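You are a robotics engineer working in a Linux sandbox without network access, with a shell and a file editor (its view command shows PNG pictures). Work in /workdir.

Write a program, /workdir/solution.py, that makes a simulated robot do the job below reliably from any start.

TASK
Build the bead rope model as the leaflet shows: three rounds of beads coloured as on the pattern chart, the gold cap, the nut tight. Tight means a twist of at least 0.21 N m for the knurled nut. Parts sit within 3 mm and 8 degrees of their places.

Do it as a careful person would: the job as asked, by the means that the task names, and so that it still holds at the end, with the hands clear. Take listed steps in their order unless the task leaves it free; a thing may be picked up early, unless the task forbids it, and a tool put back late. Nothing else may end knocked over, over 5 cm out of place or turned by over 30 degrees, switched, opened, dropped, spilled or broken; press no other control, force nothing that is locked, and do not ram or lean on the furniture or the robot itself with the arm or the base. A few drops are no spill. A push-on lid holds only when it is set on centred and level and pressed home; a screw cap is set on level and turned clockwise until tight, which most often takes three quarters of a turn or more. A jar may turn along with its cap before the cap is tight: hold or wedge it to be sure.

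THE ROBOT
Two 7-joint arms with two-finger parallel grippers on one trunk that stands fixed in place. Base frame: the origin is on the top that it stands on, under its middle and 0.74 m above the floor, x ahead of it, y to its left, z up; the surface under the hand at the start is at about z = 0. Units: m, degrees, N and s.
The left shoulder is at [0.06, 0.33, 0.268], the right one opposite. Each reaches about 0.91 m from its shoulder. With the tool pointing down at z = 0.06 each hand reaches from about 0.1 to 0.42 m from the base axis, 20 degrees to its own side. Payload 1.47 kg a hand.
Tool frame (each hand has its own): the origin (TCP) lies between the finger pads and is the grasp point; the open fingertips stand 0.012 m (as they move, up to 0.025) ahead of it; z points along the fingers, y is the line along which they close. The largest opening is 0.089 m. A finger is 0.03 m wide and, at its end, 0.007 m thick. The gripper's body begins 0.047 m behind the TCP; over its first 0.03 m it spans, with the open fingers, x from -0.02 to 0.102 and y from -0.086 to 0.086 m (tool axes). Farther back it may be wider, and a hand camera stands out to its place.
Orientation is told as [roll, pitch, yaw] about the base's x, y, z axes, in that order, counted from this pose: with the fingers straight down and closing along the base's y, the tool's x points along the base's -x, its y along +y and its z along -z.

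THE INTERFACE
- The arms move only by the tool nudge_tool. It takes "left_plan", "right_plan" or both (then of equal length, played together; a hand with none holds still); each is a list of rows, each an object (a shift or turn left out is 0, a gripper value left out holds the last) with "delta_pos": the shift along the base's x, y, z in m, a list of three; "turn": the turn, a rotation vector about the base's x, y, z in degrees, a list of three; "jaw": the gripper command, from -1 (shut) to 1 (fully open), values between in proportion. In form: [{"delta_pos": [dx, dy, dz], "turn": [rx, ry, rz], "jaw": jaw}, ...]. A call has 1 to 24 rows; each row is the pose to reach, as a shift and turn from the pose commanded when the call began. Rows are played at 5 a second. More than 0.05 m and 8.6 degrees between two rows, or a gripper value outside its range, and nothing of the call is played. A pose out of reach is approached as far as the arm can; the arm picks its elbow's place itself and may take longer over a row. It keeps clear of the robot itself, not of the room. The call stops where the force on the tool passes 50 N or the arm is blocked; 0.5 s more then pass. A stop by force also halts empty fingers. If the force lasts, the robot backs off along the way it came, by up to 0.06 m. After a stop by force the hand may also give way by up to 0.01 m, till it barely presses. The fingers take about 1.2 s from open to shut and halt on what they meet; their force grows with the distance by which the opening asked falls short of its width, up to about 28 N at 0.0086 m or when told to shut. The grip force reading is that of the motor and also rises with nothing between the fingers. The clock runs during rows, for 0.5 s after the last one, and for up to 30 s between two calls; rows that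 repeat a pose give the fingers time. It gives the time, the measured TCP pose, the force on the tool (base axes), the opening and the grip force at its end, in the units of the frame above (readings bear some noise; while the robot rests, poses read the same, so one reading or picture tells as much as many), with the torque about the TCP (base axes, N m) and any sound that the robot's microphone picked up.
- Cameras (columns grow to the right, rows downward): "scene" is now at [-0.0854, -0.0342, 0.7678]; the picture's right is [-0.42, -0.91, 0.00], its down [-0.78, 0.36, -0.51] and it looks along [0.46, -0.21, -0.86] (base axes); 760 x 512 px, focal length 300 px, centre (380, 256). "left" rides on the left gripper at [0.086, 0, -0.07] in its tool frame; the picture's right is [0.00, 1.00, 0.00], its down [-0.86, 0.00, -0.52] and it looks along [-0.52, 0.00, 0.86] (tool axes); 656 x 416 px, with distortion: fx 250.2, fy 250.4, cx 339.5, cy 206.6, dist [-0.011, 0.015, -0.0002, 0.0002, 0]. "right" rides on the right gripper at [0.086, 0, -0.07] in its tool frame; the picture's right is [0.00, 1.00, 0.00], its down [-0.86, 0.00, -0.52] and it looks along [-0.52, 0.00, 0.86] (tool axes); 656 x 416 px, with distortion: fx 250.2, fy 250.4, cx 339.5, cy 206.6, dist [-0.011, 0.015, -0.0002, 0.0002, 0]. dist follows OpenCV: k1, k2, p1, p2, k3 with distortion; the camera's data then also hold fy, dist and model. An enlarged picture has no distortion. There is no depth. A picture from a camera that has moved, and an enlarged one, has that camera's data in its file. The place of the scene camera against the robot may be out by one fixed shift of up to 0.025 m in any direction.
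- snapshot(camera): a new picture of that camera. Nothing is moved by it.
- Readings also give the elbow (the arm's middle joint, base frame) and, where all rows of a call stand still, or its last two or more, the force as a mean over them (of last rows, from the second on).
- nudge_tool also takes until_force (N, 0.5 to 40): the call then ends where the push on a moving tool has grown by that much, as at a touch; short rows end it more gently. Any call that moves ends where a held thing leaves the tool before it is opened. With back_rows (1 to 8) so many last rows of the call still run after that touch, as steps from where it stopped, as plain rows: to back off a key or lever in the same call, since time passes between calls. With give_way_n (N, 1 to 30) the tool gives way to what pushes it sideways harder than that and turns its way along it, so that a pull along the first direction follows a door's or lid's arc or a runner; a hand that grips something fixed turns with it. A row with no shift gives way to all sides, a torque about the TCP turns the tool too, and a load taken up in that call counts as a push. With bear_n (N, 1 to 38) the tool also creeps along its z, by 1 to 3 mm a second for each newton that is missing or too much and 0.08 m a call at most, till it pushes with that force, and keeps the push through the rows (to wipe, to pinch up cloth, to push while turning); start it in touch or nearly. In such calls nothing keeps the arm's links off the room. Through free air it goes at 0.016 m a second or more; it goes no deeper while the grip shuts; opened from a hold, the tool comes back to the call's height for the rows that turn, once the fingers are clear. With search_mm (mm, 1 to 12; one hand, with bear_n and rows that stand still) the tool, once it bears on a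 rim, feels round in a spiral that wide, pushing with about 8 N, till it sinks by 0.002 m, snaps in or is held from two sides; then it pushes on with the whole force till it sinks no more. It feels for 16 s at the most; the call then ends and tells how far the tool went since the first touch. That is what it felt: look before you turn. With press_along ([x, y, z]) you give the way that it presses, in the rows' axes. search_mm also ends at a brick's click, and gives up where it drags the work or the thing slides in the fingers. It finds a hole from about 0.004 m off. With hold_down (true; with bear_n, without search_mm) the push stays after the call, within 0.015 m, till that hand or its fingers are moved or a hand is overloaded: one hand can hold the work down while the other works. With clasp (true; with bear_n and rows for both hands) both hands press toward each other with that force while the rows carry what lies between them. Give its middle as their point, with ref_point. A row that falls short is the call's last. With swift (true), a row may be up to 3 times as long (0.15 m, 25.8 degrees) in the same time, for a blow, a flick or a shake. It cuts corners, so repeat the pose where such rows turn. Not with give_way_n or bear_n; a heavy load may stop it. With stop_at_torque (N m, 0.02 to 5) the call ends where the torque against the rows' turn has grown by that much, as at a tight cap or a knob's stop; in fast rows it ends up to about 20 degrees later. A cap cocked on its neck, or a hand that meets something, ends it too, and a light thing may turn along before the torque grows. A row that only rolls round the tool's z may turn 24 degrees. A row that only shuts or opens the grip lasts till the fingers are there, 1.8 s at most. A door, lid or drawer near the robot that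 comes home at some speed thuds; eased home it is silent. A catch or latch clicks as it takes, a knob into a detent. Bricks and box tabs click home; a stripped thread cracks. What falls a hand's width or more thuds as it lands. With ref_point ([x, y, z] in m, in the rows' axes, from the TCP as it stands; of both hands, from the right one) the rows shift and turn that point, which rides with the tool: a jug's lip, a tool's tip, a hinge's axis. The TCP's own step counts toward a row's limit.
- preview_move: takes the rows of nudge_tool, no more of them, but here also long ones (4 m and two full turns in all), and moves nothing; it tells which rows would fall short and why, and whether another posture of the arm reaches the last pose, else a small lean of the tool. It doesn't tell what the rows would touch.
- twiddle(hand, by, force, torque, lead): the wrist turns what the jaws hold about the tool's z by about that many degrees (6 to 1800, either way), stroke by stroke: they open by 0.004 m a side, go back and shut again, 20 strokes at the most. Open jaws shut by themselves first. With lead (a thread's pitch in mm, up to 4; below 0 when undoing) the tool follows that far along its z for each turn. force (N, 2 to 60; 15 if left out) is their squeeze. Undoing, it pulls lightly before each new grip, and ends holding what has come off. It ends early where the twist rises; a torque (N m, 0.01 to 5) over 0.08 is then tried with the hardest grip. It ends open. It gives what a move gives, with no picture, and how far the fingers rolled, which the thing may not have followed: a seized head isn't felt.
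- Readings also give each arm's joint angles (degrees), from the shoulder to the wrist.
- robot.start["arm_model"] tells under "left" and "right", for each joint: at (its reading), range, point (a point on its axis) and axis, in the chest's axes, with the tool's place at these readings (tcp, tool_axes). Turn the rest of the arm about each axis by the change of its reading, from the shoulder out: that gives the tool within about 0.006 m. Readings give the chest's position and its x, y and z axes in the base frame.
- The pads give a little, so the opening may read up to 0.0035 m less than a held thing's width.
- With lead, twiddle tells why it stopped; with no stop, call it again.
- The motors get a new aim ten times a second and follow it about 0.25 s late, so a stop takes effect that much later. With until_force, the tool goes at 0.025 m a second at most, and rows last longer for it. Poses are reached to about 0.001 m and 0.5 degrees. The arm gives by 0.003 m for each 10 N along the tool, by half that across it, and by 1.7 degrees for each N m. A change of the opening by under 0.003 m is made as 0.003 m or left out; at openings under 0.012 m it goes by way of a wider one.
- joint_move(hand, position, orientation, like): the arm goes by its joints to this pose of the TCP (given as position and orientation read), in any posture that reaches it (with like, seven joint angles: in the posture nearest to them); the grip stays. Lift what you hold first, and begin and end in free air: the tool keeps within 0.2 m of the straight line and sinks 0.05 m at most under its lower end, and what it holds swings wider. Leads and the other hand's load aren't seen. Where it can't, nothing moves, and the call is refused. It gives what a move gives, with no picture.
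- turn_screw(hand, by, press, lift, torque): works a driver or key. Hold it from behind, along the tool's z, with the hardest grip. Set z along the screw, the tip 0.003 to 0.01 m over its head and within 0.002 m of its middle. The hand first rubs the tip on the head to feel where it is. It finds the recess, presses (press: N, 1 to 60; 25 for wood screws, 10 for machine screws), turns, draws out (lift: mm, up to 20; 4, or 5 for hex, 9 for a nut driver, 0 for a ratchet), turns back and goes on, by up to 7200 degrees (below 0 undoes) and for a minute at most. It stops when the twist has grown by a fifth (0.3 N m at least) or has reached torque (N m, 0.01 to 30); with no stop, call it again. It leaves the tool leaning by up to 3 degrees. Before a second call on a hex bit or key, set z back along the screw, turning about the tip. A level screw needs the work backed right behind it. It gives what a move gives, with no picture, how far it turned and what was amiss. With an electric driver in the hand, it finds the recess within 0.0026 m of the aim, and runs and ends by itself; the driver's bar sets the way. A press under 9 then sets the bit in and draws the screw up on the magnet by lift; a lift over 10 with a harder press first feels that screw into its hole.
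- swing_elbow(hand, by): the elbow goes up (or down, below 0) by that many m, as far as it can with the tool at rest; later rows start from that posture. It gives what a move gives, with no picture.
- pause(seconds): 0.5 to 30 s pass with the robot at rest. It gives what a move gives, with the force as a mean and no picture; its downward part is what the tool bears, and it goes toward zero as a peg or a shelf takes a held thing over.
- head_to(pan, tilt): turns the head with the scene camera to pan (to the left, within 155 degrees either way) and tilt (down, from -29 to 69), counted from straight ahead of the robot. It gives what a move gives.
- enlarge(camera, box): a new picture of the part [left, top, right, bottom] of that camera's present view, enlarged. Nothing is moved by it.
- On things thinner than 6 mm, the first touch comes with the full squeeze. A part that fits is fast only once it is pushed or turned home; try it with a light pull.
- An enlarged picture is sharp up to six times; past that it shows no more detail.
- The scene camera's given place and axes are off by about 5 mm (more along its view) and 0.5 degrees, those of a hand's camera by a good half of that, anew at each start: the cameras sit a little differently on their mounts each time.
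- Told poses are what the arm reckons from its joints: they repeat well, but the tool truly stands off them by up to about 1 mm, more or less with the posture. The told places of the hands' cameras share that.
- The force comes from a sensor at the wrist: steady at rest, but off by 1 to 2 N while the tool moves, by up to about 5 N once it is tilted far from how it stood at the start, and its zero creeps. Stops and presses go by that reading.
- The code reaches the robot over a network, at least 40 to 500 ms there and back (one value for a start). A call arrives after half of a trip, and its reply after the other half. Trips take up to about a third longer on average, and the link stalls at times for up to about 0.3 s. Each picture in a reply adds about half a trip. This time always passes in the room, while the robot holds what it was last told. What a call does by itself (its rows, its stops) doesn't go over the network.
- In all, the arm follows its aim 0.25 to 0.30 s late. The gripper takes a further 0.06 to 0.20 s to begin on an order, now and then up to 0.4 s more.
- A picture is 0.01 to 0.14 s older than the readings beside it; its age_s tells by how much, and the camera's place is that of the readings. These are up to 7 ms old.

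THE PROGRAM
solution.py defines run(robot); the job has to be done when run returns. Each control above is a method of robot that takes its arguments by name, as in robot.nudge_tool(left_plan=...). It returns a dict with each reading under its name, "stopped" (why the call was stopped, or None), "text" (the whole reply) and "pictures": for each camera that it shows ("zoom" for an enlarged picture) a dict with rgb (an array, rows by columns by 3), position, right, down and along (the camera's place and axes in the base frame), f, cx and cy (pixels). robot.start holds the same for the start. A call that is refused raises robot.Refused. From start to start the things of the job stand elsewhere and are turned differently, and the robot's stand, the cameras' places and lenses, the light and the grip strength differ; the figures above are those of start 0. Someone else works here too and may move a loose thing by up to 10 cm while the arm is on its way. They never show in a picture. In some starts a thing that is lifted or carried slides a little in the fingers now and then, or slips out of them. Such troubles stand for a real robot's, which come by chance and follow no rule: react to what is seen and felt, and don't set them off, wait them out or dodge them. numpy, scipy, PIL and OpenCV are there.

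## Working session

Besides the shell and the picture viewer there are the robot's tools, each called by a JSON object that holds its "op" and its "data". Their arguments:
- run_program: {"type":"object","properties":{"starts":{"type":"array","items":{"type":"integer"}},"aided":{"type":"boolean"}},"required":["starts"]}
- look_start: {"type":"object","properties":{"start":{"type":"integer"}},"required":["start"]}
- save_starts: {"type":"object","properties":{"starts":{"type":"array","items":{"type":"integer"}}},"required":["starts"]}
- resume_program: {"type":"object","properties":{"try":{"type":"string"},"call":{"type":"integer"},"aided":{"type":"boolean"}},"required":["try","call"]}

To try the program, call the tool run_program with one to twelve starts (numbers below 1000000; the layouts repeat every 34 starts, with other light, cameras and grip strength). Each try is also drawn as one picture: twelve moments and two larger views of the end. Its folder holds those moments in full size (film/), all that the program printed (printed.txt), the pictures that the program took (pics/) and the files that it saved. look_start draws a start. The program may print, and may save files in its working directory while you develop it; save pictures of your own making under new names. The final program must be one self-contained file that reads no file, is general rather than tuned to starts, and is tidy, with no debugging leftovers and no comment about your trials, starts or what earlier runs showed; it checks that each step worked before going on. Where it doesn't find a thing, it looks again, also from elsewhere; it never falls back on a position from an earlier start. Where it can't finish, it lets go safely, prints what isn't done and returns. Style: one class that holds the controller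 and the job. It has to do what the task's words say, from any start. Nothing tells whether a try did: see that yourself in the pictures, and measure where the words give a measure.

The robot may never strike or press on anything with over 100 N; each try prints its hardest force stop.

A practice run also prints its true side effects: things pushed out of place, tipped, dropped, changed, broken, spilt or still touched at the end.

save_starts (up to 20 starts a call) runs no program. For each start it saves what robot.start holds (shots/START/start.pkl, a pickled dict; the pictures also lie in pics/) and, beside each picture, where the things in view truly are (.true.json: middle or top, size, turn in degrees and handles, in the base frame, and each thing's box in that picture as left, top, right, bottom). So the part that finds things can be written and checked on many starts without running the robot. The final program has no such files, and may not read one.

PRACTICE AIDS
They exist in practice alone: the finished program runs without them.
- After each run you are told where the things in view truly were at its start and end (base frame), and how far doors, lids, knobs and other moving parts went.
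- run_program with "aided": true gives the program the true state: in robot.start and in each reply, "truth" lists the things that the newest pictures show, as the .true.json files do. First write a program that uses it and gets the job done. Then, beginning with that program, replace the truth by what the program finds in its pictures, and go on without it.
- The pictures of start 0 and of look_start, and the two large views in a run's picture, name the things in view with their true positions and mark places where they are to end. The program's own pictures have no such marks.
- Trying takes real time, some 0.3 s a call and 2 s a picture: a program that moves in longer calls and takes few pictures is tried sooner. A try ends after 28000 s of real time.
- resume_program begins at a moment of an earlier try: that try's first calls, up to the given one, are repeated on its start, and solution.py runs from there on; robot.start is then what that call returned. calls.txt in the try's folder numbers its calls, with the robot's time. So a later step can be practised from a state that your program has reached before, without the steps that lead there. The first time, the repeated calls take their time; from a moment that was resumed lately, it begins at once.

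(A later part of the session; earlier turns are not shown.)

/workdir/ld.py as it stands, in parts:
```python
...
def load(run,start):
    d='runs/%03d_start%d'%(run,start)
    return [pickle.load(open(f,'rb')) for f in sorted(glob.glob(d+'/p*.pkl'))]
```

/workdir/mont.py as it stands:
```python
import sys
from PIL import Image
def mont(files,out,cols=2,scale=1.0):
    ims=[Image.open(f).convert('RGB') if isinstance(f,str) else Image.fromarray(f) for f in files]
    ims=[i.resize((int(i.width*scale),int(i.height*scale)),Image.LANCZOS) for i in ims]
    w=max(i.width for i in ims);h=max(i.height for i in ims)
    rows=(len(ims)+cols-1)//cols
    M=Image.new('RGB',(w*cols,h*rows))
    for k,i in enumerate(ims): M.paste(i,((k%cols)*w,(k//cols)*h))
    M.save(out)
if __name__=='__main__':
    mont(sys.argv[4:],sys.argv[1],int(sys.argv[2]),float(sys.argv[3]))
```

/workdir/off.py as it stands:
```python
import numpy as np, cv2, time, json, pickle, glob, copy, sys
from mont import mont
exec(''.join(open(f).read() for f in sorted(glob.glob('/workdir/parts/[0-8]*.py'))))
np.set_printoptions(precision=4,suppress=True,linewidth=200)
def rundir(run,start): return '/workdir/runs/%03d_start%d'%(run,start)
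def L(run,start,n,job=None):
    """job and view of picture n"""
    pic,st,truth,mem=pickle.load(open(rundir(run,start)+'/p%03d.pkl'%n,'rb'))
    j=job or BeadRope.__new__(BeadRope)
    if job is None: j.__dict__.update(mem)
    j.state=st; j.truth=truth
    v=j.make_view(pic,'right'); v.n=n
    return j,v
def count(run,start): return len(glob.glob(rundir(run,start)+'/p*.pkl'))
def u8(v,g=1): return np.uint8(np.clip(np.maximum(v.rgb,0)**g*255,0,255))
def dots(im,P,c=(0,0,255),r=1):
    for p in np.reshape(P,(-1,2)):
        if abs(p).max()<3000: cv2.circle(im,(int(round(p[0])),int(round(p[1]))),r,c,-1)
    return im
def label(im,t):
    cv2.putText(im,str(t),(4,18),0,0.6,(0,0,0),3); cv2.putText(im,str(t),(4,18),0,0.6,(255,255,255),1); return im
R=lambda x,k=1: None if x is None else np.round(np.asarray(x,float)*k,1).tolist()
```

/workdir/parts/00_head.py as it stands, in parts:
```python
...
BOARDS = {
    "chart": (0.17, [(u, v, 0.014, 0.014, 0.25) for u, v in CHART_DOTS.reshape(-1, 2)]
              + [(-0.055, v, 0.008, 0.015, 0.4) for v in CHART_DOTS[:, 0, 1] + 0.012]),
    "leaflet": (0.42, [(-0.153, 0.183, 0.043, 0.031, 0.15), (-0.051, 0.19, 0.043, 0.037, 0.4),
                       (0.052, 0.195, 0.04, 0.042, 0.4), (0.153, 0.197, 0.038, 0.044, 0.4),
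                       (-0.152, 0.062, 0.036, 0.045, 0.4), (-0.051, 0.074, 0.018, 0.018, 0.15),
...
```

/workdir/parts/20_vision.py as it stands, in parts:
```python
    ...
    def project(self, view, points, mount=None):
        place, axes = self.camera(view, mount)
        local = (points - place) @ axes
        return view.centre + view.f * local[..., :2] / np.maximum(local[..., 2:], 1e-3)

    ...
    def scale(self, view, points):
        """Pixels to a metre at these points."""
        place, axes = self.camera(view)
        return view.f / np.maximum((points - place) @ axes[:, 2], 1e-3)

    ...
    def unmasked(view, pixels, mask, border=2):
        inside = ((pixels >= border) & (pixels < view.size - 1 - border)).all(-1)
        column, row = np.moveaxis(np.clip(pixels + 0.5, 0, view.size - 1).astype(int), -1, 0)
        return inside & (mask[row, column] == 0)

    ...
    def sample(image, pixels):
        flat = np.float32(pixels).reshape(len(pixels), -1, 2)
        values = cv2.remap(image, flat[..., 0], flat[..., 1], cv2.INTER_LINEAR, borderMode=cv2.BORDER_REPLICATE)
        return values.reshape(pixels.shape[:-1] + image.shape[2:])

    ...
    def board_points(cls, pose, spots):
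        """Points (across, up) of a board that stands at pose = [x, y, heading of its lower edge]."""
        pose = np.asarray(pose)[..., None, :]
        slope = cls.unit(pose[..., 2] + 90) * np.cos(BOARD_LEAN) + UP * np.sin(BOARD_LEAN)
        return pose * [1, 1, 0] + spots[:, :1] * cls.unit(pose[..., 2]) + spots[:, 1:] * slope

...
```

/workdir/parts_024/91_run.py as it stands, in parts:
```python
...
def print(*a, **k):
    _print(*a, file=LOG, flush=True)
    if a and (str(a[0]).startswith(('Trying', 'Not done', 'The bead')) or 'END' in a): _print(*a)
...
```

{"op": "run_program", "data": {"starts": [51,34,35,36,38,39,40,42,43,46], "aided": true}}

```text
start 51: the program ran to its end; ended at 1513 s after 878 calls; force stops 0; side effects: none; picture: runs/029_start51/film.png
truly, at the start (base frame, m): pin stand middle [0.517, -0.187, 0.068], turned 55.0 degrees; pink model bead middle [0.39, -0.258, 0.011], turned 65.0 degrees; yellow model bead middle [0.593, -0.437, 0.011], turned -55.0 degrees; teal model bead middle [0.735, -0.539, 0.011], turned -36.0 degrees; pink model bead middle [0.235, -0.292, 0.011], turned -5.0 degrees; yellow model bead middle [0.434, -0.091, 0.011], turned 164.0 degrees; teal model bead middle [0.638, -0.358, 0.011], turned 81.0 degrees; teal model bead middle [0.517, -0.581, 0.011], turned -133.0 degrees; pink model bead middle [0.402, -0.374, 0.011], turned 91.0 degrees; yellow model bead middle [0.139, -0.004, 0.011], turned 104.0 degrees; teal model bead middle [0.158, -0.33, 0.011], turned 30.0 degrees; pink model bead middle [0.168, -0.184, 0.011], turned 142.0 degrees; yellow model bead middle [0.462, -0.404, 0.011], turned -79.0 degrees; yellow model bead middle [0.629, -0.495, 0.011], turned 121.0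 degrees; teal model bead middle [0.205, -0.141, 0.011], turned -69.0 degrees; pink model bead middle [0.311, -0.156, 0.011], turned 2.0 degrees
truly, at the end (base frame, m): pin stand middle [0.517, -0.187, 0.068], turned 54.0 degrees; pink model bead middle [0.531, -0.217, 0.037], turned 82.0 degrees; yellow model bead middle [0.536, -0.16, 0.059], turned -29.0 degrees; teal model bead middle [0.484, -0.184, 0.081], turned -162.0 degrees; pink model bead middle [0.536, -0.161, 0.081], turned -146.0 degrees; yellow model bead middle [0.485, -0.184, 0.037], turned 151.0 degrees; teal model bead middle [0.537, -0.161, 0.037], turned 132.0 degrees; teal model bead middle [0.504, -0.157, 0.059], turned -72.0 degrees; pink model bead middle [0.485, -0.183, 0.059], turned 133.0 degrees; yellow model bead middle [0.503, -0.157, 0.081], turned -175.0 degrees; teal model bead middle [0.551, -0.19, 0.081], turned 39.0 degrees; pink model bead middle [0.498, -0.214, 0.081], turned -63.0 degrees; yellow model bead middle [0.55, -0.19, 0.037], turned -41.0 degrees; yellow model bead middle [0.498, -0.214, 0.059], turned 169.0 degrees; teal model bead middle [0.532, -0.216, 0.059], turned -139.0 degrees; pink model bead middle [0.504, -0.157, 0.037], turned 6.0 degrees
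The bead rope model is built and its nut is tight.
1513.1 END 1004 s real, calls 878 [3, 3, 3, 3, 3, 3] True True True [15.0, 25.0, 23.0, 42.0, 33.0, 42.0]

start 34: the program ran to its end; ended at 1126 s after 858 calls; force stops 0; side effects: none; picture: runs/029_start34/film.png
truly, at the start (base frame, m): pin stand middle [0.485, -0.253, 0.068], turned 133.0 degrees; pink model bead middle [0.567, -0.359, 0.011], turned 110.0 degrees; yellow model bead middle [0.594, -0.566, 0.011], turned -127.0 degrees; teal model bead middle [0.651, -0.453, 0.011], turned 54.0 degrees; pink model bead middle [0.403, -0.163, 0.011], turned 133.0 degrees; yellow model bead middle [0.206, -0.226, 0.011], turned 107.0 degrees; teal model bead middle [0.816, -0.461, 0.011], turned -133.0 degrees; teal model bead middle [0.592, -0.204, 0.011], turned -47.0 degrees; pink model bead middle [0.538, -0.506, 0.011], turned 1.0 degrees; yellow model bead middle [0.155, -0.257, 0.011], turned -147.0 degrees; teal model bead middle [0.363, -0.439, 0.011], turned -64.0 degrees; pink model bead middle [0.27, -0.355, 0.011], turned -63.0 degrees; yellow model bead middle [0.386, -0.548, 0.011], turned 101.0 degrees; yellow model bead middle [0.7, -0.295, 0.011], turned 128.0 degrees; teal model bead middle [0.287, -0.248, 0.011], turned 174.0 degrees; pink model bead middle [0.65, -0.386, 0.011], turned -137.0 degrees
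truly, at the end (base frame, m): pin stand middle [0.485, -0.253, 0.068], turned 133.0 degrees; pink model bead middle [0.508, -0.277, 0.037], turned 141.0 degrees; yellow model bead middle [0.494, -0.221, 0.059], turned -91.0 degrees; teal model bead middle [0.453, -0.26, 0.081], turned 76.0 degrees; pink model bead middle [0.462, -0.229, 0.037], turned 127.0 degrees; yellow model bead middle [0.507, -0.277, 0.081], turned -159.0 degrees; teal model bead middle [0.516, -0.245, 0.081], turned -141.0 degrees; teal model bead middle [0.476, -0.284, 0.037], turned -45.0 degrees; pink model bead middle [0.495, -0.222, 0.081], turned 48.0 degrees; yellow model bead middle [0.462, -0.229, 0.081], turned -158.0 degrees; teal model bead middle [0.463, -0.228, 0.059], turned -28.0 degrees; pink model bead middle [0.517, -0.245, 0.059], turned -62.0 degrees; yellow model bead middle [0.517, -0.246, 0.037], turned 172.0 degrees; yellow model bead middle [0.453, -0.26, 0.037], turned 131.0 degrees; teal model bead middle [0.507, -0.276, 0.059], turned 177.0 degrees; pink model bead middle [0.453, -0.26, 0.059], turned -129.0 degrees
The bead rope model is built and its nut is tight.
1126.0 END 891 s real, calls 858 [3, 3, 3, 3, 3, 3] True True True [12.0, 20.0, 32.0, 44.0, 20.0, 28.0]

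start 35: the program ran to its end; ended at 1133 s after 835 calls; force stops 0; side effects: none; picture: runs/029_start35/film.png
truly, at the start (base frame, m): pin stand middle [0.428, -0.128, 0.068], turned -47.0 degrees; pink model bead middle [0.346, -0.518, 0.011], turned 155.0 degrees; yellow model bead middle [0.61, -0.285, 0.011], turned -57.0 degrees; teal model bead middle [0.515, -0.369, 0.011], turned -50.0 degrees; pink model bead middle [0.131, -0.204, 0.011], turned -134.0 degrees; yellow model bead middle [0.297, 0.055, 0.011], turned 169.0 degrees; teal model bead middle [0.552, -0.335, 0.011], turned 162.0 degrees; teal model bead middle [0.342, -0.226, 0.011], turned -140.0 degrees; pink model bead middle [0.67, -0.486, 0.011], turned 1.0 degrees; yellow model bead middle [0.262, -0.348, 0.011], turned 21.0 degrees; teal model bead middle [0.277, -0.251, 0.011], turned -119.0 degrees; pink model bead middle [0.46, -0.317, 0.011], turned 5.0 degrees; yellow model bead middle [0.37, -0.461, 0.011], turned -176.0 degrees; yellow model bead middle [0.507, -0.524, 0.011], turned 31.0 degrees; teal model bead middle [0.382, 0.02, 0.011], turned -167.0 degrees; pink model bead middle [0.539, -0.166, 0.011], turned 167.0 degrees
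truly, at the end (base frame, m): pin stand middle [0.428, -0.128, 0.068], turned -47.0 degrees; pink model bead middle [0.396, -0.135, 0.059], turned -149.0 degrees; yellow model bead middle [0.46, -0.12, 0.037], turned -2.0 degrees; teal model bead middle [0.395, -0.136, 0.081], turned -14.0 degrees; pink model bead middle [0.419, -0.16, 0.081], turned 156.0 degrees; yellow model bead middle [0.396, -0.135, 0.037], turned 146.0 degrees; teal model bead middle [0.405, -0.103, 0.059], turned -149.0 degrees; teal model bead middle [0.419, -0.16, 0.037], turned -132.0 degrees; pink model bead middle [0.437, -0.097, 0.081], turned 46.0 degrees; yellow model bead middle [0.405, -0.104, 0.081], turned 154.0 degrees; teal model bead middle [0.451, -0.151, 0.059], turned -99.0 degrees; pink model bead middle [0.405, -0.103, 0.037], turned 50.0 degrees; yellow model bead middle [0.438, -0.097, 0.059], turned -112.0 degrees; yellow model bead middle [0.451, -0.153, 0.081], turned 109.0 degrees; teal model bead middle [0.438, -0.096, 0.037], turned -175.0 degrees; pink model bead middle [0.45, -0.151, 0.037], turned -150.0 degrees
Trying again: a part slipped out of the fingers
The bead rope model is built and its nut is tight.
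1133.3 END 910 s real, calls 835 [3, 3, 3, 3, 3, 3] True True True [15.0, 21.0, 34.0, 47.0, 11.0, 25.0, 35.0]

start 36: the program ran to its end; ended at 1139 s after 741 calls; force stops 0; side effects: none; picture: runs/029_start36/film.png
truly, at the start (base frame, m): pin stand middle [0.474, -0.219, 0.068], turned -45.0 degrees; pink model bead middle [0.488, -0.517, 0.011], turned -121.0 degrees; yellow model bead middle [0.388, -0.323, 0.011], turned -57.0 degrees; teal model bead middle [0.419, -0.438, 0.011], turned -37.0 degrees; pink model bead middle [0.393, -0.015, 0.011], turned -81.0 degrees; yellow model bead middle [0.281, -0.3, 0.011], turned 170.0 degrees; teal model bead middle [0.544, -0.319, 0.011], turned -128.0 degrees; teal model bead middle [0.546, -0.531, 0.011], turned 61.0 degrees; pink model bead middle [0.594, -0.176, 0.011], turned -72.0 degrees; yellow model bead middle [0.203, -0.046, 0.011], turned 107.0 degrees; teal model bead middle [0.312, -0.158, 0.011], turned 137.0 degrees; pink model bead middle [0.434, -0.061, 0.011], turned 76.0 degrees; yellow model bead middle [0.584, -0.352, 0.011], turned 162.0 degrees; yellow model bead middle [0.633, -0.28, 0.011], turned 97.0 degrees; teal model bead middle [0.566, -0.266, 0.011], turned 140.0 degrees; pink model bead middle [0.552, -0.444, 0.011], turned -151.0 degrees
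truly, at the end (base frame, m): pin stand middle [0.474, -0.219, 0.068], turned -45.0 degrees; pink model bead middle [0.482, -0.188, 0.081], turned -82.0 degrees; yellow model bead middle [0.442, -0.227, 0.037], turned -29.0 degrees; teal model bead middle [0.465, -0.251, 0.037], turned -5.0 degrees; pink model bead middle [0.451, -0.196, 0.037], turned -110.0 degrees; yellow model bead middle [0.483, -0.188, 0.059], turned -170.0 degrees; teal model bead middle [0.442, -0.228, 0.081], turned -176.0 degrees; teal model bead middle [0.451, -0.196, 0.059], turned 154.0 degrees; pink model bead middle [0.442, -0.227, 0.059], turned -74.0 degrees; yellow model bead middle [0.451, -0.196, 0.081], turned 77.0 degrees; teal model bead middle [0.483, -0.187, 0.037], turned 135.0 degrees; pink model bead middle [0.497, -0.243, 0.037], turned 72.0 degrees; yellow model bead middle [0.498, -0.243, 0.081], turned -154.0 degrees; yellow model bead middle [0.506, -0.211, 0.037], turned 127.0 degrees; teal model bead middle [0.506, -0.21, 0.081], turned 164.0 degrees; pink model bead middle [0.505, -0.211, 0.059], turned -106.0 degrees
The bead rope model is built and its nut is tight.
1139.0 END 895 s real, calls 741 [3, 3, 3, 3, 3, 3] True True True [14.0, 21.0, 25.0, 45.0, 25.0, 32.0, 50.0]

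start 38: the program ran to its end; ended at 1232 s after 836 calls; force stops 0; side effects: none; picture: runs/029_start38/film.png
truly, at the start (base frame, m): pin stand middle [0.476, -0.298, 0.068], turned -140.0 degrees; pink model bead middle [0.593, -0.512, 0.011], turned 163.0 degrees; yellow model bead middle [0.392, -0.378, 0.011], turned -152.0 degrees; teal model bead middle [0.652, -0.396, 0.011], turned 48.0 degrees; pink model bead middle [0.025, -0.195, 0.011], turned 1.0 degrees; yellow model bead middle [0.314, -0.405, 0.011], turned -88.0 degrees; teal model bead middle [0.316, -0.482, 0.011], turned 66.0 degrees; teal model bead middle [0.503, -0.636, 0.011], turned -103.0 degrees; pink model bead middle [0.297, -0.295, 0.011], turned -135.0 degrees; yellow model bead middle [0.215, 0.075, 0.011], turned -161.0 degrees; teal model bead middle [0.24, 0.021, 0.011], turned 74.0 degrees; pink model bead middle [0.079, 0.05, 0.011], turned 56.0 degrees; yellow model bead middle [0.553, -0.578, 0.011], turned 91.0 degrees; yellow model bead middle [0.616, -0.314, 0.011], turned -103.0 degrees; teal model bead middle [0.519, -0.463, 0.011], turned -160.0 degrees; pink model bead middle [0.595, -0.23, 0.011], turned -178.0 degrees
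truly, at the end (base frame, m): pin stand middle [0.476, -0.298, 0.068], turned -140.0 degrees; pink model bead middle [0.501, -0.276, 0.059], turned -173.0 degrees; yellow model bead middle [0.451, -0.319, 0.037], turned -128.0 degrees; teal model bead middle [0.481, -0.33, 0.037], turned 68.0 degrees; pink model bead middle [0.482, -0.33, 0.081], turned -55.0 degrees; yellow model bead middle [0.47, -0.266, 0.059], turned -63.0 degrees; teal model bead middle [0.506, -0.309, 0.059], turned 119.0 degrees; teal model bead middle [0.45, -0.319, 0.081], turned -46.0 degrees; pink model bead middle [0.451, -0.319, 0.059], turned -128.0 degrees; yellow model bead middle [0.444, -0.287, 0.081], turned 135.0 degrees; teal model bead middle [0.501, -0.277, 0.081], turned 13.0 degrees; pink model bead middle [0.469, -0.266, 0.081], turned -80.0 degrees; yellow model bead middle [0.506, -0.309, 0.081], turned 179.0 degrees; yellow model bead middle [0.501, -0.276, 0.037], turned -65.0 degrees; teal model bead middle [0.47, -0.265, 0.037], turned -121.0 degrees; pink model bead middle [0.507, -0.309, 0.037], turned -167.0 degrees
The bead rope model is built and its nut is tight.
1231.5 END 905 s real, calls 836 [3, 3, 3, 3, 3, 3] True True True [16.0, 23.0, 33.0, 47.0, 28.0]

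start 39: the program ran to its end; ended at 1116 s after 809 calls; force stops 0; side effects: none; picture: runs/029_start39/film.png
truly, at the start (base frame, m): pin stand middle [0.488, -0.264, 0.068], turned -62.0 degrees; pink model bead middle [0.46, -0.496, 0.011], turned 138.0 degrees; yellow model bead middle [0.673, -0.536, 0.011], turned 163.0 degrees; teal model bead middle [0.655, -0.301, 0.011], turned -53.0 degrees; pink model bead middle [0.419, -0.127, 0.011], turned 28.0 degrees; yellow model bead middle [0.296, -0.218, 0.011], turned 141.0 degrees; teal model bead middle [0.55, -0.398, 0.011], turned 14.0 degrees; teal model bead middle [0.602, -0.482, 0.011], turned 51.0 degrees; pink model bead middle [0.385, -0.363, 0.011], turned 89.0 degrees; yellow model bead middle [0.148, 0.085, 0.011], turned 7.0 degrees; teal model bead middle [0.259, 0.096, 0.011], turned 135.0 degrees; pink model bead middle [0.309, -0.424, 0.011], turned -104.0 degrees; yellow model bead middle [0.522, -0.471, 0.011], turned -80.0 degrees; yellow model bead middle [0.608, -0.35, 0.011], turned 65.0 degrees; teal model bead middle [0.302, -0.297, 0.011], turned 55.0 degrees; pink model bead middle [0.338, -0.102, 0.011], turned -63.0 degrees
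truly, at the end (base frame, m): pin stand middle [0.488, -0.264, 0.068], turned -62.0 degrees; pink model bead middle [0.455, -0.263, 0.059], turned -177.0 degrees; yellow model bead middle [0.504, -0.292, 0.081], turned -79.0 degrees; teal model bead middle [0.472, -0.292, 0.037], turned -22.0 degrees; pink model bead middle [0.473, -0.235, 0.037], turned 5.0 degrees; yellow model bead middle [0.505, -0.235, 0.059], turned 123.0 degrees; teal model bead middle [0.505, -0.236, 0.037], turned 36.0 degrees; teal model bead middle [0.472, -0.235, 0.059], turned 100.0 degrees; pink model bead middle [0.504, -0.293, 0.037], turned 128.0 degrees; yellow model bead middle [0.473, -0.235, 0.081], turned -61.0 degrees; teal model bead middle [0.521, -0.264, 0.081], turned 74.0 degrees; pink model bead middle [0.505, -0.235, 0.081], turned -57.0 degrees; yellow model bead middle [0.52, -0.265, 0.037], turned -35.0 degrees; yellow model bead middle [0.455, -0.263, 0.037], turned 98.0 degrees; teal model bead middle [0.504, -0.293, 0.059], turned 60.0 degrees; pink model bead middle [0.521, -0.264, 0.059], turned -61.0 degrees
Trying again: a part slipped out of the fingers
Trying again: a part slipped out of the fingers
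The bead rope model is built and its nut is tight.
1115.6 END 959 s real, calls 809 [3, 3, 3, 3, 3, 3] True True True [17.0, 9.0, 32.0, 48.0, 23.0, 34.0]

start 40: the program ran to its end; ended at 1101 s after 816 calls; force stops 0; side effects: none; picture: runs/029_start40/film.png
truly, at the start (base frame, m): pin stand middle [0.457, -0.196, 0.068], turned 137.0 degrees; pink model bead middle [0.382, -0.462, 0.011], turned 142.0 degrees; yellow model bead middle [0.563, -0.28, 0.011], turned 28.0 degrees; teal model bead middle [0.52, -0.342, 0.011], turned -92.0 degrees; pink model bead middle [0.243, -0.051, 0.011], turned 49.0 degrees; yellow model bead middle [0.291, -0.102, 0.011], turned -86.0 degrees; teal model bead middle [0.733, -0.421, 0.011], turned 26.0 degrees; teal model bead middle [0.596, -0.449, 0.011], turned -137.0 degrees; pink model bead middle [0.638, -0.331, 0.011], turned 161.0 degrees; yellow model bead middle [0.325, -0.175, 0.011], turned -134.0 degrees; teal model bead middle [0.256, -0.145, 0.011], turned -122.0 degrees; pink model bead middle [0.105, -0.11, 0.011], turned -119.0 degrees; yellow model bead middle [0.422, -0.344, 0.011], turned 107.0 degrees; yellow model bead middle [0.516, -0.454, 0.011], turned -117.0 degrees; teal model bead middle [0.602, -0.241, 0.011], turned 166.0 degrees; pink model bead middle [0.691, -0.47, 0.011], turned 52.0 degrees
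truly, at the end (base frame, m): pin stand middle [0.456, -0.196, 0.068], turned 137.0 degrees; pink model bead middle [0.488, -0.185, 0.059], turned -155.0 degrees; yellow model bead middle [0.425, -0.205, 0.037], turned 42.0 degrees; teal model bead middle [0.463, -0.163, 0.037], turned -49.0 degrees; pink model bead middle [0.424, -0.206, 0.059], turned 4.0 degrees; yellow model bead middle [0.449, -0.227, 0.059], turned -87.0 degrees; teal model bead middle [0.488, -0.185, 0.081], turned 44.0 degrees; teal model bead middle [0.425, -0.205, 0.081], turned -111.0 degrees; pink model bead middle [0.433, -0.174, 0.037], turned -175.0 degrees; yellow model bead middle [0.464, -0.163, 0.059], turned -114.0 degrees; teal model bead middle [0.433, -0.174, 0.059], turned -160.0 degrees; yellow model bead middle [0.488, -0.186, 0.037], turned 142.0 degrees; yellow model bead middle [0.48, -0.218, 0.081], turned -65.0 degrees; teal model bead middle [0.449, -0.227, 0.037], turned -164.0 degrees; pink model bead middle [0.463, -0.163, 0.081], turned 95.0 degrees; yellow model bead middle [0.431, -0.173, 0.081], turned -101.0 degrees
Trying again: a part slipped out of the fingers
The bead rope model is built and its nut is tight.
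1101.2 END 910 s real, calls 816 [3, 3, 3, 3, 3, 3] True True True [16.0, 26.0, 36.0, 19.0, 52.0]

start 42: the program ran to its end; ended at 1248 s after 857 calls; force stops 0; side effects: none; picture: runs/029_start42/film.png
truly, at the start (base frame, m): pin stand middle [0.522, -0.187, 0.068], turned -128.0 degrees; pink model bead middle [0.827, -0.347, 0.011], turned 50.0 degrees; yellow model bead middle [0.605, -0.596, 0.011], turned 117.0 degrees; teal model bead middle [0.712, -0.398, 0.011], turned -97.0 degrees; pink model bead middle [0.25, -0.326, 0.011], turned 47.0 degrees; yellow model bead middle [0.165, -0.02, 0.011], turned 31.0 degrees; teal model bead middle [0.677, -0.321, 0.011], turned 136.0 degrees; teal model bead middle [0.743, -0.348, 0.011], turned 136.0 degrees; pink model bead middle [0.348, -0.387, 0.011], turned -68.0 degrees; yellow model bead middle [0.192, -0.1, 0.011], turned -53.0 degrees; teal model bead middle [0.492, -0.384, 0.011], turned 18.0 degrees; pink model bead middle [0.418, -0.32, 0.011], turned -135.0 degrees; yellow model bead middle [0.678, -0.59, 0.011], turned 108.0 degrees; yellow model bead middle [0.676, -0.448, 0.011], turned 105.0 degrees; teal model bead middle [0.271, -0.17, 0.011], turned -120.0 degrees; pink model bead middle [0.414, -0.006, 0.011], turned 102.0 degrees
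truly, at the end (base frame, m): pin stand middle [0.522, -0.187, 0.068], turned -128.0 degrees; pink model bead middle [0.501, -0.212, 0.081], turned -156.0 degrees; yellow model bead middle [0.5, -0.212, 0.059], turned 166.0 degrees; teal model bead middle [0.509, -0.156, 0.059], turned -51.0 degrees; pink model bead middle [0.542, -0.16, 0.081], turned -82.0 degrees; yellow model bead middle [0.543, -0.161, 0.059], turned -24.0 degrees; teal model bead middle [0.501, -0.213, 0.037], turned 158.0 degrees; teal model bead middle [0.489, -0.182, 0.081], turned 170.0 degrees; pink model bead middle [0.489, -0.183, 0.059], turned -26.0 degrees; yellow model bead middle [0.554, -0.191, 0.037], turned -66.0 degrees; teal model bead middle [0.543, -0.161, 0.037], turned 62.0 degrees; pink model bead middle [0.509, -0.156, 0.037], turned -98.0 degrees; yellow model bead middle [0.509, -0.156, 0.081], turned 145.0 degrees; yellow model bead middle [0.49, -0.182, 0.037], turned 148.0 degrees; teal model bead middle [0.534, -0.216, 0.059], turned -134.0 degrees; pink model bead middle [0.554, -0.191, 0.059], turned 111.0 degrees
The bead rope model is built and its nut is tight.
1247.6 END 1029 s real, calls 857 [3, 3, 3, 3, 3, 3] True True True [13.0, 22.0, 28.0, 49.0, 32.0]

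start 43: the program ran to its end; ended at 1168 s after 777 calls; force stops 0; side effects: none; picture: runs/029_start43/film.png
truly, at the start (base frame, m): pin stand middle [0.474, -0.219, 0.068], turned -45.0 degrees; pink model bead middle [0.561, -0.328, 0.011], turned -49.0 degrees; yellow model bead middle [0.338, -0.259, 0.011], turned 21.0 degrees; pink model bead middle [0.121, -0.112, 0.011], turned -1.0 degrees; yellow model bead middle [0.341, -0.391, 0.011], turned 11.0 degrees; teal model bead middle [0.629, -0.409, 0.011], turned -138.0 degrees; teal model bead middle [0.591, -0.182, 0.011], turned 132.0 degrees; yellow model bead middle [0.213, -0.213, 0.011], turned 71.0 degrees; teal model bead middle [0.396, -0.311, 0.011], turned 5.0 degrees; pink model bead middle [0.328, -0.194, 0.011], turned 53.0 degrees; yellow model bead middle [0.738, -0.438, 0.011], turned -113.0 degrees; yellow model bead middle [0.526, -0.413, 0.011], turned -77.0 degrees; teal model bead middle [0.182, -0.093, 0.011], turned 83.0 degrees; pink model bead middle [0.516, -0.477, 0.011], turned -121.0 degrees; yellow model bead middle [0.498, -0.077, 0.011], turned -138.0 degrees; teal model bead middle [0.268, -0.034, 0.011], turned 87.0 degrees
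truly, at the end (base frame, m): pin stand middle [0.474, -0.219, 0.068], turned -45.0 degrees; pink model bead middle [0.451, -0.196, 0.037], turned -18.0 degrees; yellow model bead middle [0.483, -0.187, 0.059], turned 32.0 degrees; teal model bead middle [0.443, -0.228, 0.081], turned 33.0 degrees; teal model bead middle [0.497, -0.242, 0.059], turned -97.0 degrees; teal model bead middle [0.482, -0.187, 0.037], turned -177.0 degrees; pink model bead middle [0.483, -0.188, 0.081], turned 10.0 degrees; yellow model bead middle [0.45, -0.197, 0.081], turned 158.0 degrees; teal model bead middle [0.466, -0.251, 0.037], turned 33.0 degrees; pink model bead middle [0.497, -0.242, 0.037], turned 50.0 degrees; yellow model bead middle [0.497, -0.242, 0.081], turned -51.0 degrees; yellow model bead middle [0.506, -0.211, 0.037], turned -56.0 degrees; teal model bead middle [0.506, -0.211, 0.081], turned 31.0 degrees; pink model bead middle [0.442, -0.227, 0.059], turned -78.0 degrees; yellow model bead middle [0.442, -0.228, 0.037], turned -162.0 degrees; teal model bead middle [0.451, -0.196, 0.059], turned 72.0 degrees
The bead rope model is built and its nut is tight.
1167.6 END 888 s real, calls 777 [3, 3, 3, 3, 3, 3] True True True [16.0, 24.0, 38.0, 53.0, 28.0]

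start 46: the program ran to its end; ended at 1206 s after 774 calls; force stops 0; side effects: none; picture: runs/029_start46/film.png
truly, at the start (base frame, m): pin stand middle [0.474, -0.219, 0.068], turned -45.0 degrees; pink model bead middle [0.414, -0.527, 0.011], turned 165.0 degrees; yellow model bead middle [0.612, -0.48, 0.011], turned 30.0 degrees; teal model bead middle [0.58, -0.388, 0.011], turned 144.0 degrees; pink model bead middle [0.255, -0.07, 0.011], turned -6.0 degrees; yellow model bead middle [0.319, -0.211, 0.011], turned -150.0 degrees; teal model bead middle [0.494, -0.391, 0.011], turned -53.0 degrees; teal model bead middle [0.687, -0.559, 0.011], turned -119.0 degrees; pink model bead middle [0.393, -0.374, 0.011], turned -15.0 degrees; yellow model bead middle [0.216, -0.273, 0.011], turned -30.0 degrees; teal model bead middle [0.167, -0.132, 0.011], turned 157.0 degrees; pink model bead middle [0.433, -0.104, 0.011], turned -156.0 degrees; yellow model bead middle [0.563, -0.292, 0.011], turned -179.0 degrees; yellow model bead middle [0.516, -0.498, 0.011], turned 46.0 degrees; teal model bead middle [0.684, -0.275, 0.011], turned -40.0 degrees; pink model bead middle [0.345, -0.32, 0.011], turned -131.0 degrees
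truly, at the end (base frame, m): pin stand middle [0.474, -0.219, 0.068], turned -45.0 degrees; yellow model bead middle [0.465, -0.252, 0.059], turned 87.0 degrees; teal model bead middle [0.465, -0.251, 0.037], turned -169.0 degrees; pink model bead middle [0.483, -0.187, 0.081], turned -40.0 degrees; yellow model bead middle [0.443, -0.228, 0.037], turned -151.0 degrees; teal model bead middle [0.483, -0.186, 0.037], turned -30.0 degrees; teal model bead middle [0.505, -0.21, 0.081], turned -142.0 degrees; pink model bead middle [0.443, -0.228, 0.059], turned 22.0 degrees; yellow model bead middle [0.45, -0.195, 0.081], turned -30.0 degrees; teal model bead middle [0.451, -0.197, 0.059], turned 108.0 degrees; pink model bead middle [0.496, -0.242, 0.037], turned -173.0 degrees; yellow model bead middle [0.506, -0.21, 0.037], turned -151.0 degrees; yellow model bead middle [0.483, -0.187, 0.059], turned 93.0 degrees; teal model bead middle [0.442, -0.227, 0.081], turned -30.0 degrees; pink model bead middle [0.45, -0.195, 0.037], turned -95.0 degrees; yellow model bead middle [0.498, -0.242, 0.081], turned -31.0 degrees
The bead rope model is built and its nut is tight.
1206.1 END 959 s real, calls 774 [3, 3, 3, 3, 3, 3] True True True [12.0, 21.0, 33.0, 48.0, 42.0]
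```

View /workdir/runs/029_start36/film.png

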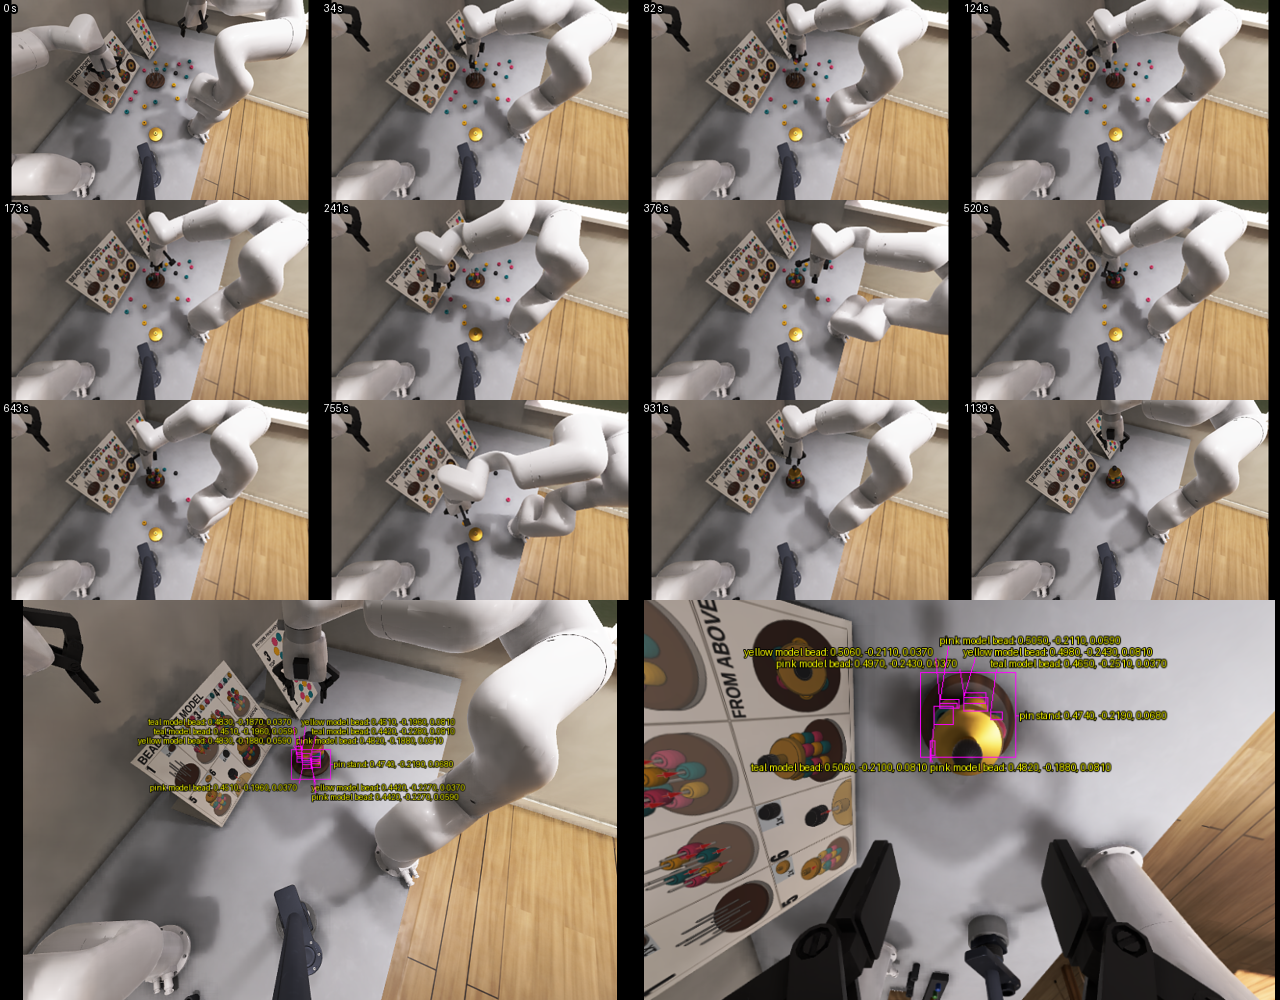

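```bash
cd /workdir; ls runs/029_start36/film runs/029_start36/pics | head -40; ls pics v | head -60
```

```text
runs/029_start36/film:
00_0s.png
01_34s.png
02_82s.png
03_124s.png
04_173s.png
05_241s.png
06_376s.png
07_520s.png
08_643s.png
09_755s.png
10_931s.png
11_1139s.png

runs/029_start36/pics:
000_left.json
000_left.png
000_right.json
000_right.png
000_scene.json
000_scene.png
003_right.json
003_right.png
006_right.json
006_right.png
009_right.json
009_right.png
011_right.json
011_right.png
014_right.json
014_right.png
016_right.json
016_right.png
021_right.json
021_right.png
023_zoom.json
023_zoom.png
028_right.json
028_right.png
031_zoom.json
pics:

v:
a.png
b.png
c.png
```

```bash
cd /workdir; cat > t34.py <<'E'
from off import *
run,st=29,36
jj,_=L(run,st,20)
def rect(name,ns,S=2200):
    w=BOARDS[name][0]; best=None
    u,v_=np.meshgrid(np.arange(-w/2,w/2,1/S),np.arange(0.3,0,-1/S))
    P=jj.board_points(jj.boards[name],np.stack([u,v_],-1).reshape(-1,2))
    acc=np.zeros(u.shape+(3,),np.float32); q=np.zeros(u.shape,np.float32)
    for n in ns:
        j,v=L(run,st,n); j.mount=jj.mount
        px=j.project(v,P).clip(-9,9999); ok=j.unmasked(v,px,v.fingers).reshape(u.shape)
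        sc=(j.scale(v,P)).reshape(u.shape)*ok
        im=j.sample(v.rgb,px.reshape(u.shape+(2,)))
        if ok.mean()>0.5:
            m=sc>q; acc[m]=im[m]; q[m]=sc[m]
    return np.uint8(np.clip(acc,0,1)**0.8*255)
a=rect('chart',range(12,17)); b=rect('leaflet',range(1,7))
cv2.imwrite('v/a.png',np.hstack([a,b])[...,::-1]); print(jj.plan,jj.stand,jj.boards)
E
rm -f v/a.png; python3 t34.py
```

```text
[['pink', 'yellow', 'teal', 'pink', 'yellow', 'teal'], ['teal', 'pink', 'yellow', 'teal', 'pink', 'yellow'], ['yellow', 'teal', 'pink', 'yellow', 'teal', 'pink']] [  0.4738  -0.2197 -44.7199] {'chart': array([  0.7462,  -0.3177, -46.7942]), 'leaflet': array([  0.4931,  -0.0167, -43.7215])}
```

View /workdir/v/a.png

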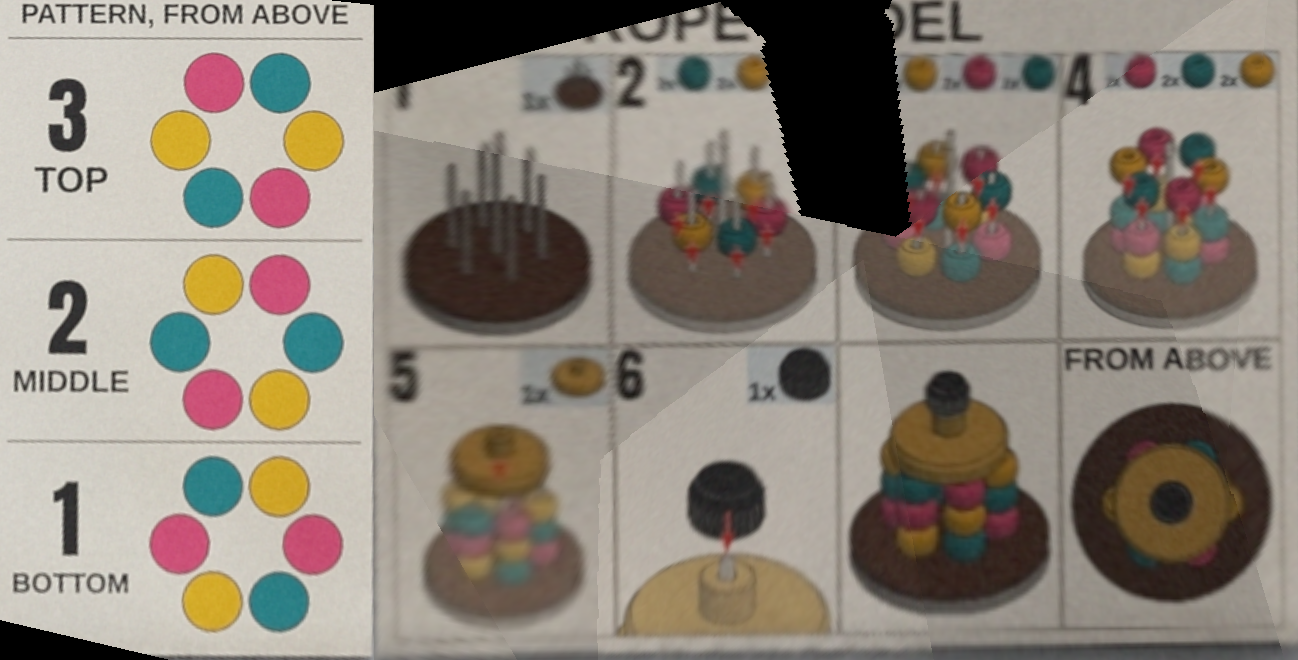

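```bash
cd /workdir; cat > t35.py <<'E'
from off import *
ims=[]
for run,st,ns in ((24,19,(229,232,233,237,238,241)),(29,42,(1,2,3))):
  for n in ns:
    j,v=L(run,st,n); jj,_=L(run,st,30); j.mount=jj.mount; j.boards=jj.boards
    im=cv2.resize(u8(v,0.7),None,fx=1,fy=1)
    ims.append(label(im,n))
mont(ims,'v/a.png',3,1)
E
rm -f v/a.png; python3 t35.py
```

```text
(no output)
```

View /workdir/v/a.png

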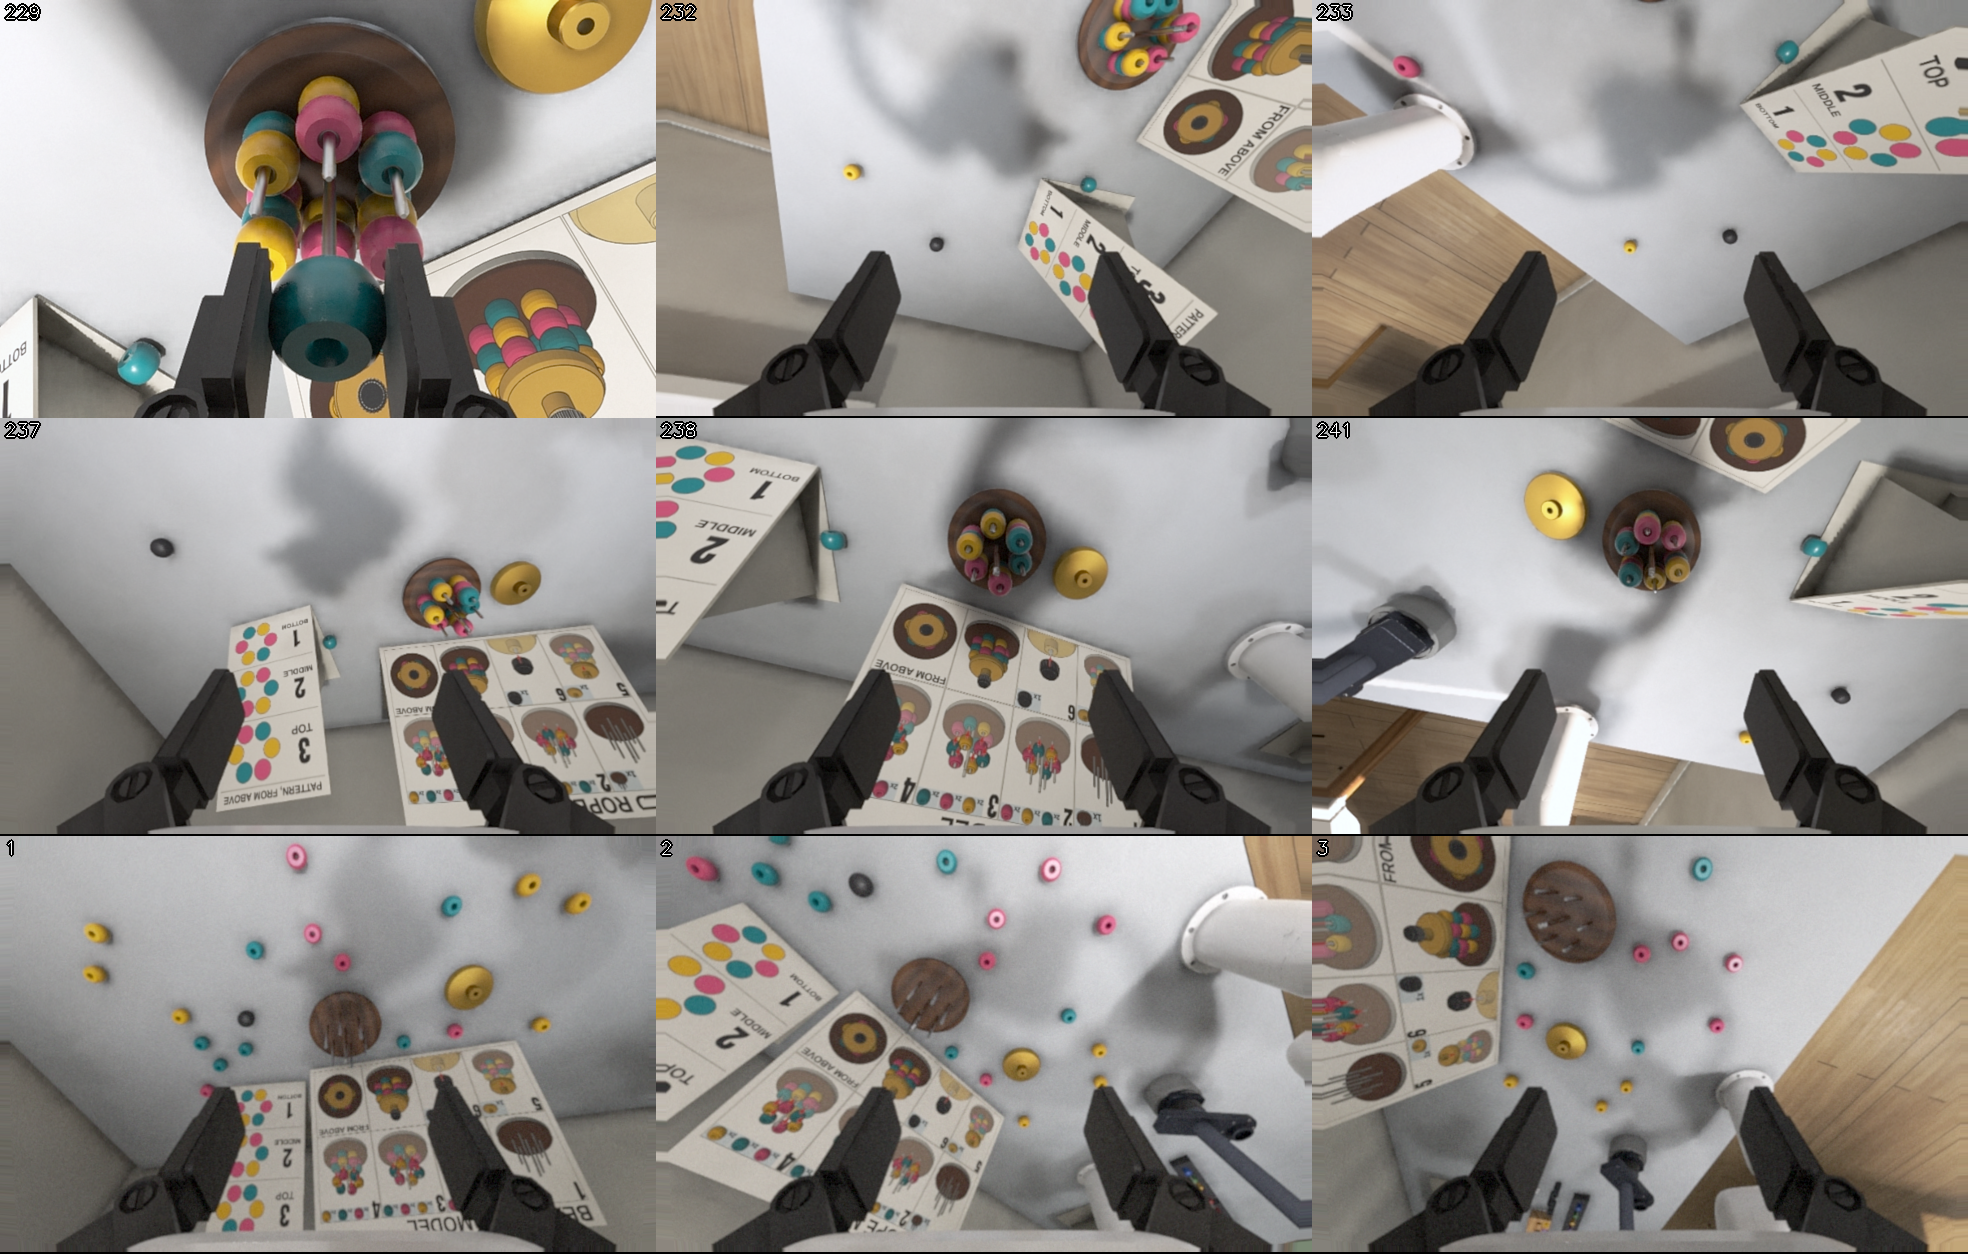

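```bash
cd /workdir; python3 - <<'E'
import glob,pickle,numpy as np,re,collections
from types import SimpleNamespace
D=collections.defaultdict(list)
for f in sorted(glob.glob('runs/02[0-9]_start*/p020.pkl')):
    m=pickle.load(open(f,'rb'))[3]; s=int(re.search(r'start(\d+)',f).group(1))
    if m['boards']: D[s%34].append((s,m['boards'],m['stand']))
for k in sorted(D):
    out=[]
    for s,b,st in D[k]:
        l=b['leaflet']; c=b['chart']; a=np.radians(l[2]+90); n=np.array([np.cos(a),np.sin(a)])
        out.append('%d: L %.0f %.0f %.1f C %.0f %.0f %.1f gap %.0f'%(s,l[0]*1e3,l[1]*1e3,l[2],c[0]*1e3,c[1]*1e3,c[2],((l[:2]-st[:2])@n-0.068)*1e3))
    seen=[]; [seen.append(o) for o in out if o not in seen]
    print(' | '.join(seen[:4]))
E
```

```text
34: L 508 -22 -44.1 C 794 -321 -35.5 gap 114
1: L 430 70 -50.5 C 676 -210 -57.7 gap 60 | 35: L 435 72 -51.4 C 678 -213 -58.0 gap 62
2: L 496 -17 -44.0 C 747 -320 -47.0 gap 92 | 36: L 493 -17 -43.7 C 746 -318 -46.8 gap 92
3: L 454 -22 -43.4 C 694 -277 -52.3 gap 100 | 3: L 455 -23 -43.5 C 694 -279 -52.4 gap 47 | 3: L 453 -22 -43.1 C 694 -276 -52.2 gap 100
38: L 406 -1 -42.0 C 710 -275 -44.0 gap 107
5: L 480 -21 -48.8 C 756 -263 -48.4 gap 86 | 39: L 479 -24 -48.0 C 756 -263 -47.9 gap 86
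6: L 510 -15 -49.5 C 756 -268 -66.8 gap 91 | 40: L 513 -18 -48.9 C 752 -276 -64.9 gap 90
7: L 510 -19 -48.6 C 779 -265 -50.2 gap 124 | 7: L 510 -20 -48.8 C 779 -265 -50.5 gap 124 | 7: L 511 -18 -49.3 C 779 -265 -50.5 gap 124 | 7: L 511 -18 -49.5 C 779 -265 -50.4 gap 124
42: L 504 -36 -46.1 C 742 -246 -50.3 gap 23
9: L 501 14 -50.9 C 757 -238 -41.6 gap 100 | 43: L 504 14 -51.4 C 758 -239 -41.6 gap 101
10: L 450 -32 -41.6 C 690 -324 -48.7 gap 118 | 10: L 445 -32 -40.4 C 690 -319 -47.4 gap 117 | 10: L 448 -32 -41.3 C 690 -322 -48.2 gap 118
11: L 442 -17 -41.2 C 708 -396 -36.8 gap 83 | 11: L 442 -17 -41.3 C 708 -396 -37.0 gap 83 | 11: L 443 -17 -41.3 C 708 -397 -37.2 gap 82 | 11: L 441 -17 -40.8 C 709 -394 -36.7 gap 83
12: L 505 -21 -42.3 C 760 -271 -42.8 gap 100 | 46: L 507 -22 -43.0 C 759 -274 -43.1 gap 99
13: L 442 51 -48.6 C 709 -250 -43.7 gap 136 | 13: L 439 50 -48.0 C 709 -248 -43.2 gap 135 | 13: L 445 50 -49.1 C 710 -253 -44.2 gap 136
14: L 497 5 -47.9 C 768 -384 -40.4 gap 87
15: L 483 17 -44.2 C 780 -245 -45.2 gap 47
16: L 505 -34 -46.1 C 767 -237 -43.9 gap 32
17: L 461 30 -51.5 C 759 -386 -50.3 gap 23 | 17: L 460 30 -51.3 C 759 -385 -50.1 gap 23 | 17: L 460 30 -51.2 C 759 -385 -50.1 gap 23 | 51: L 459 29 -50.8 C 760 -384 -49.6 gap 24
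18: L 444 -16 -44.1 C 699 -248 -41.7 gap 104 | 18: L 443 -15 -44.3 C 699 -248 -41.4 gap 104
19: L 415 81 -47.4 C 625 -297 -37.2 gap 38 | 19: L 416 81 -47.5 C 626 -298 -37.5 gap 37 | 19: L 417 82 -47.9 C 626 -298 -37.4 gap 39
```

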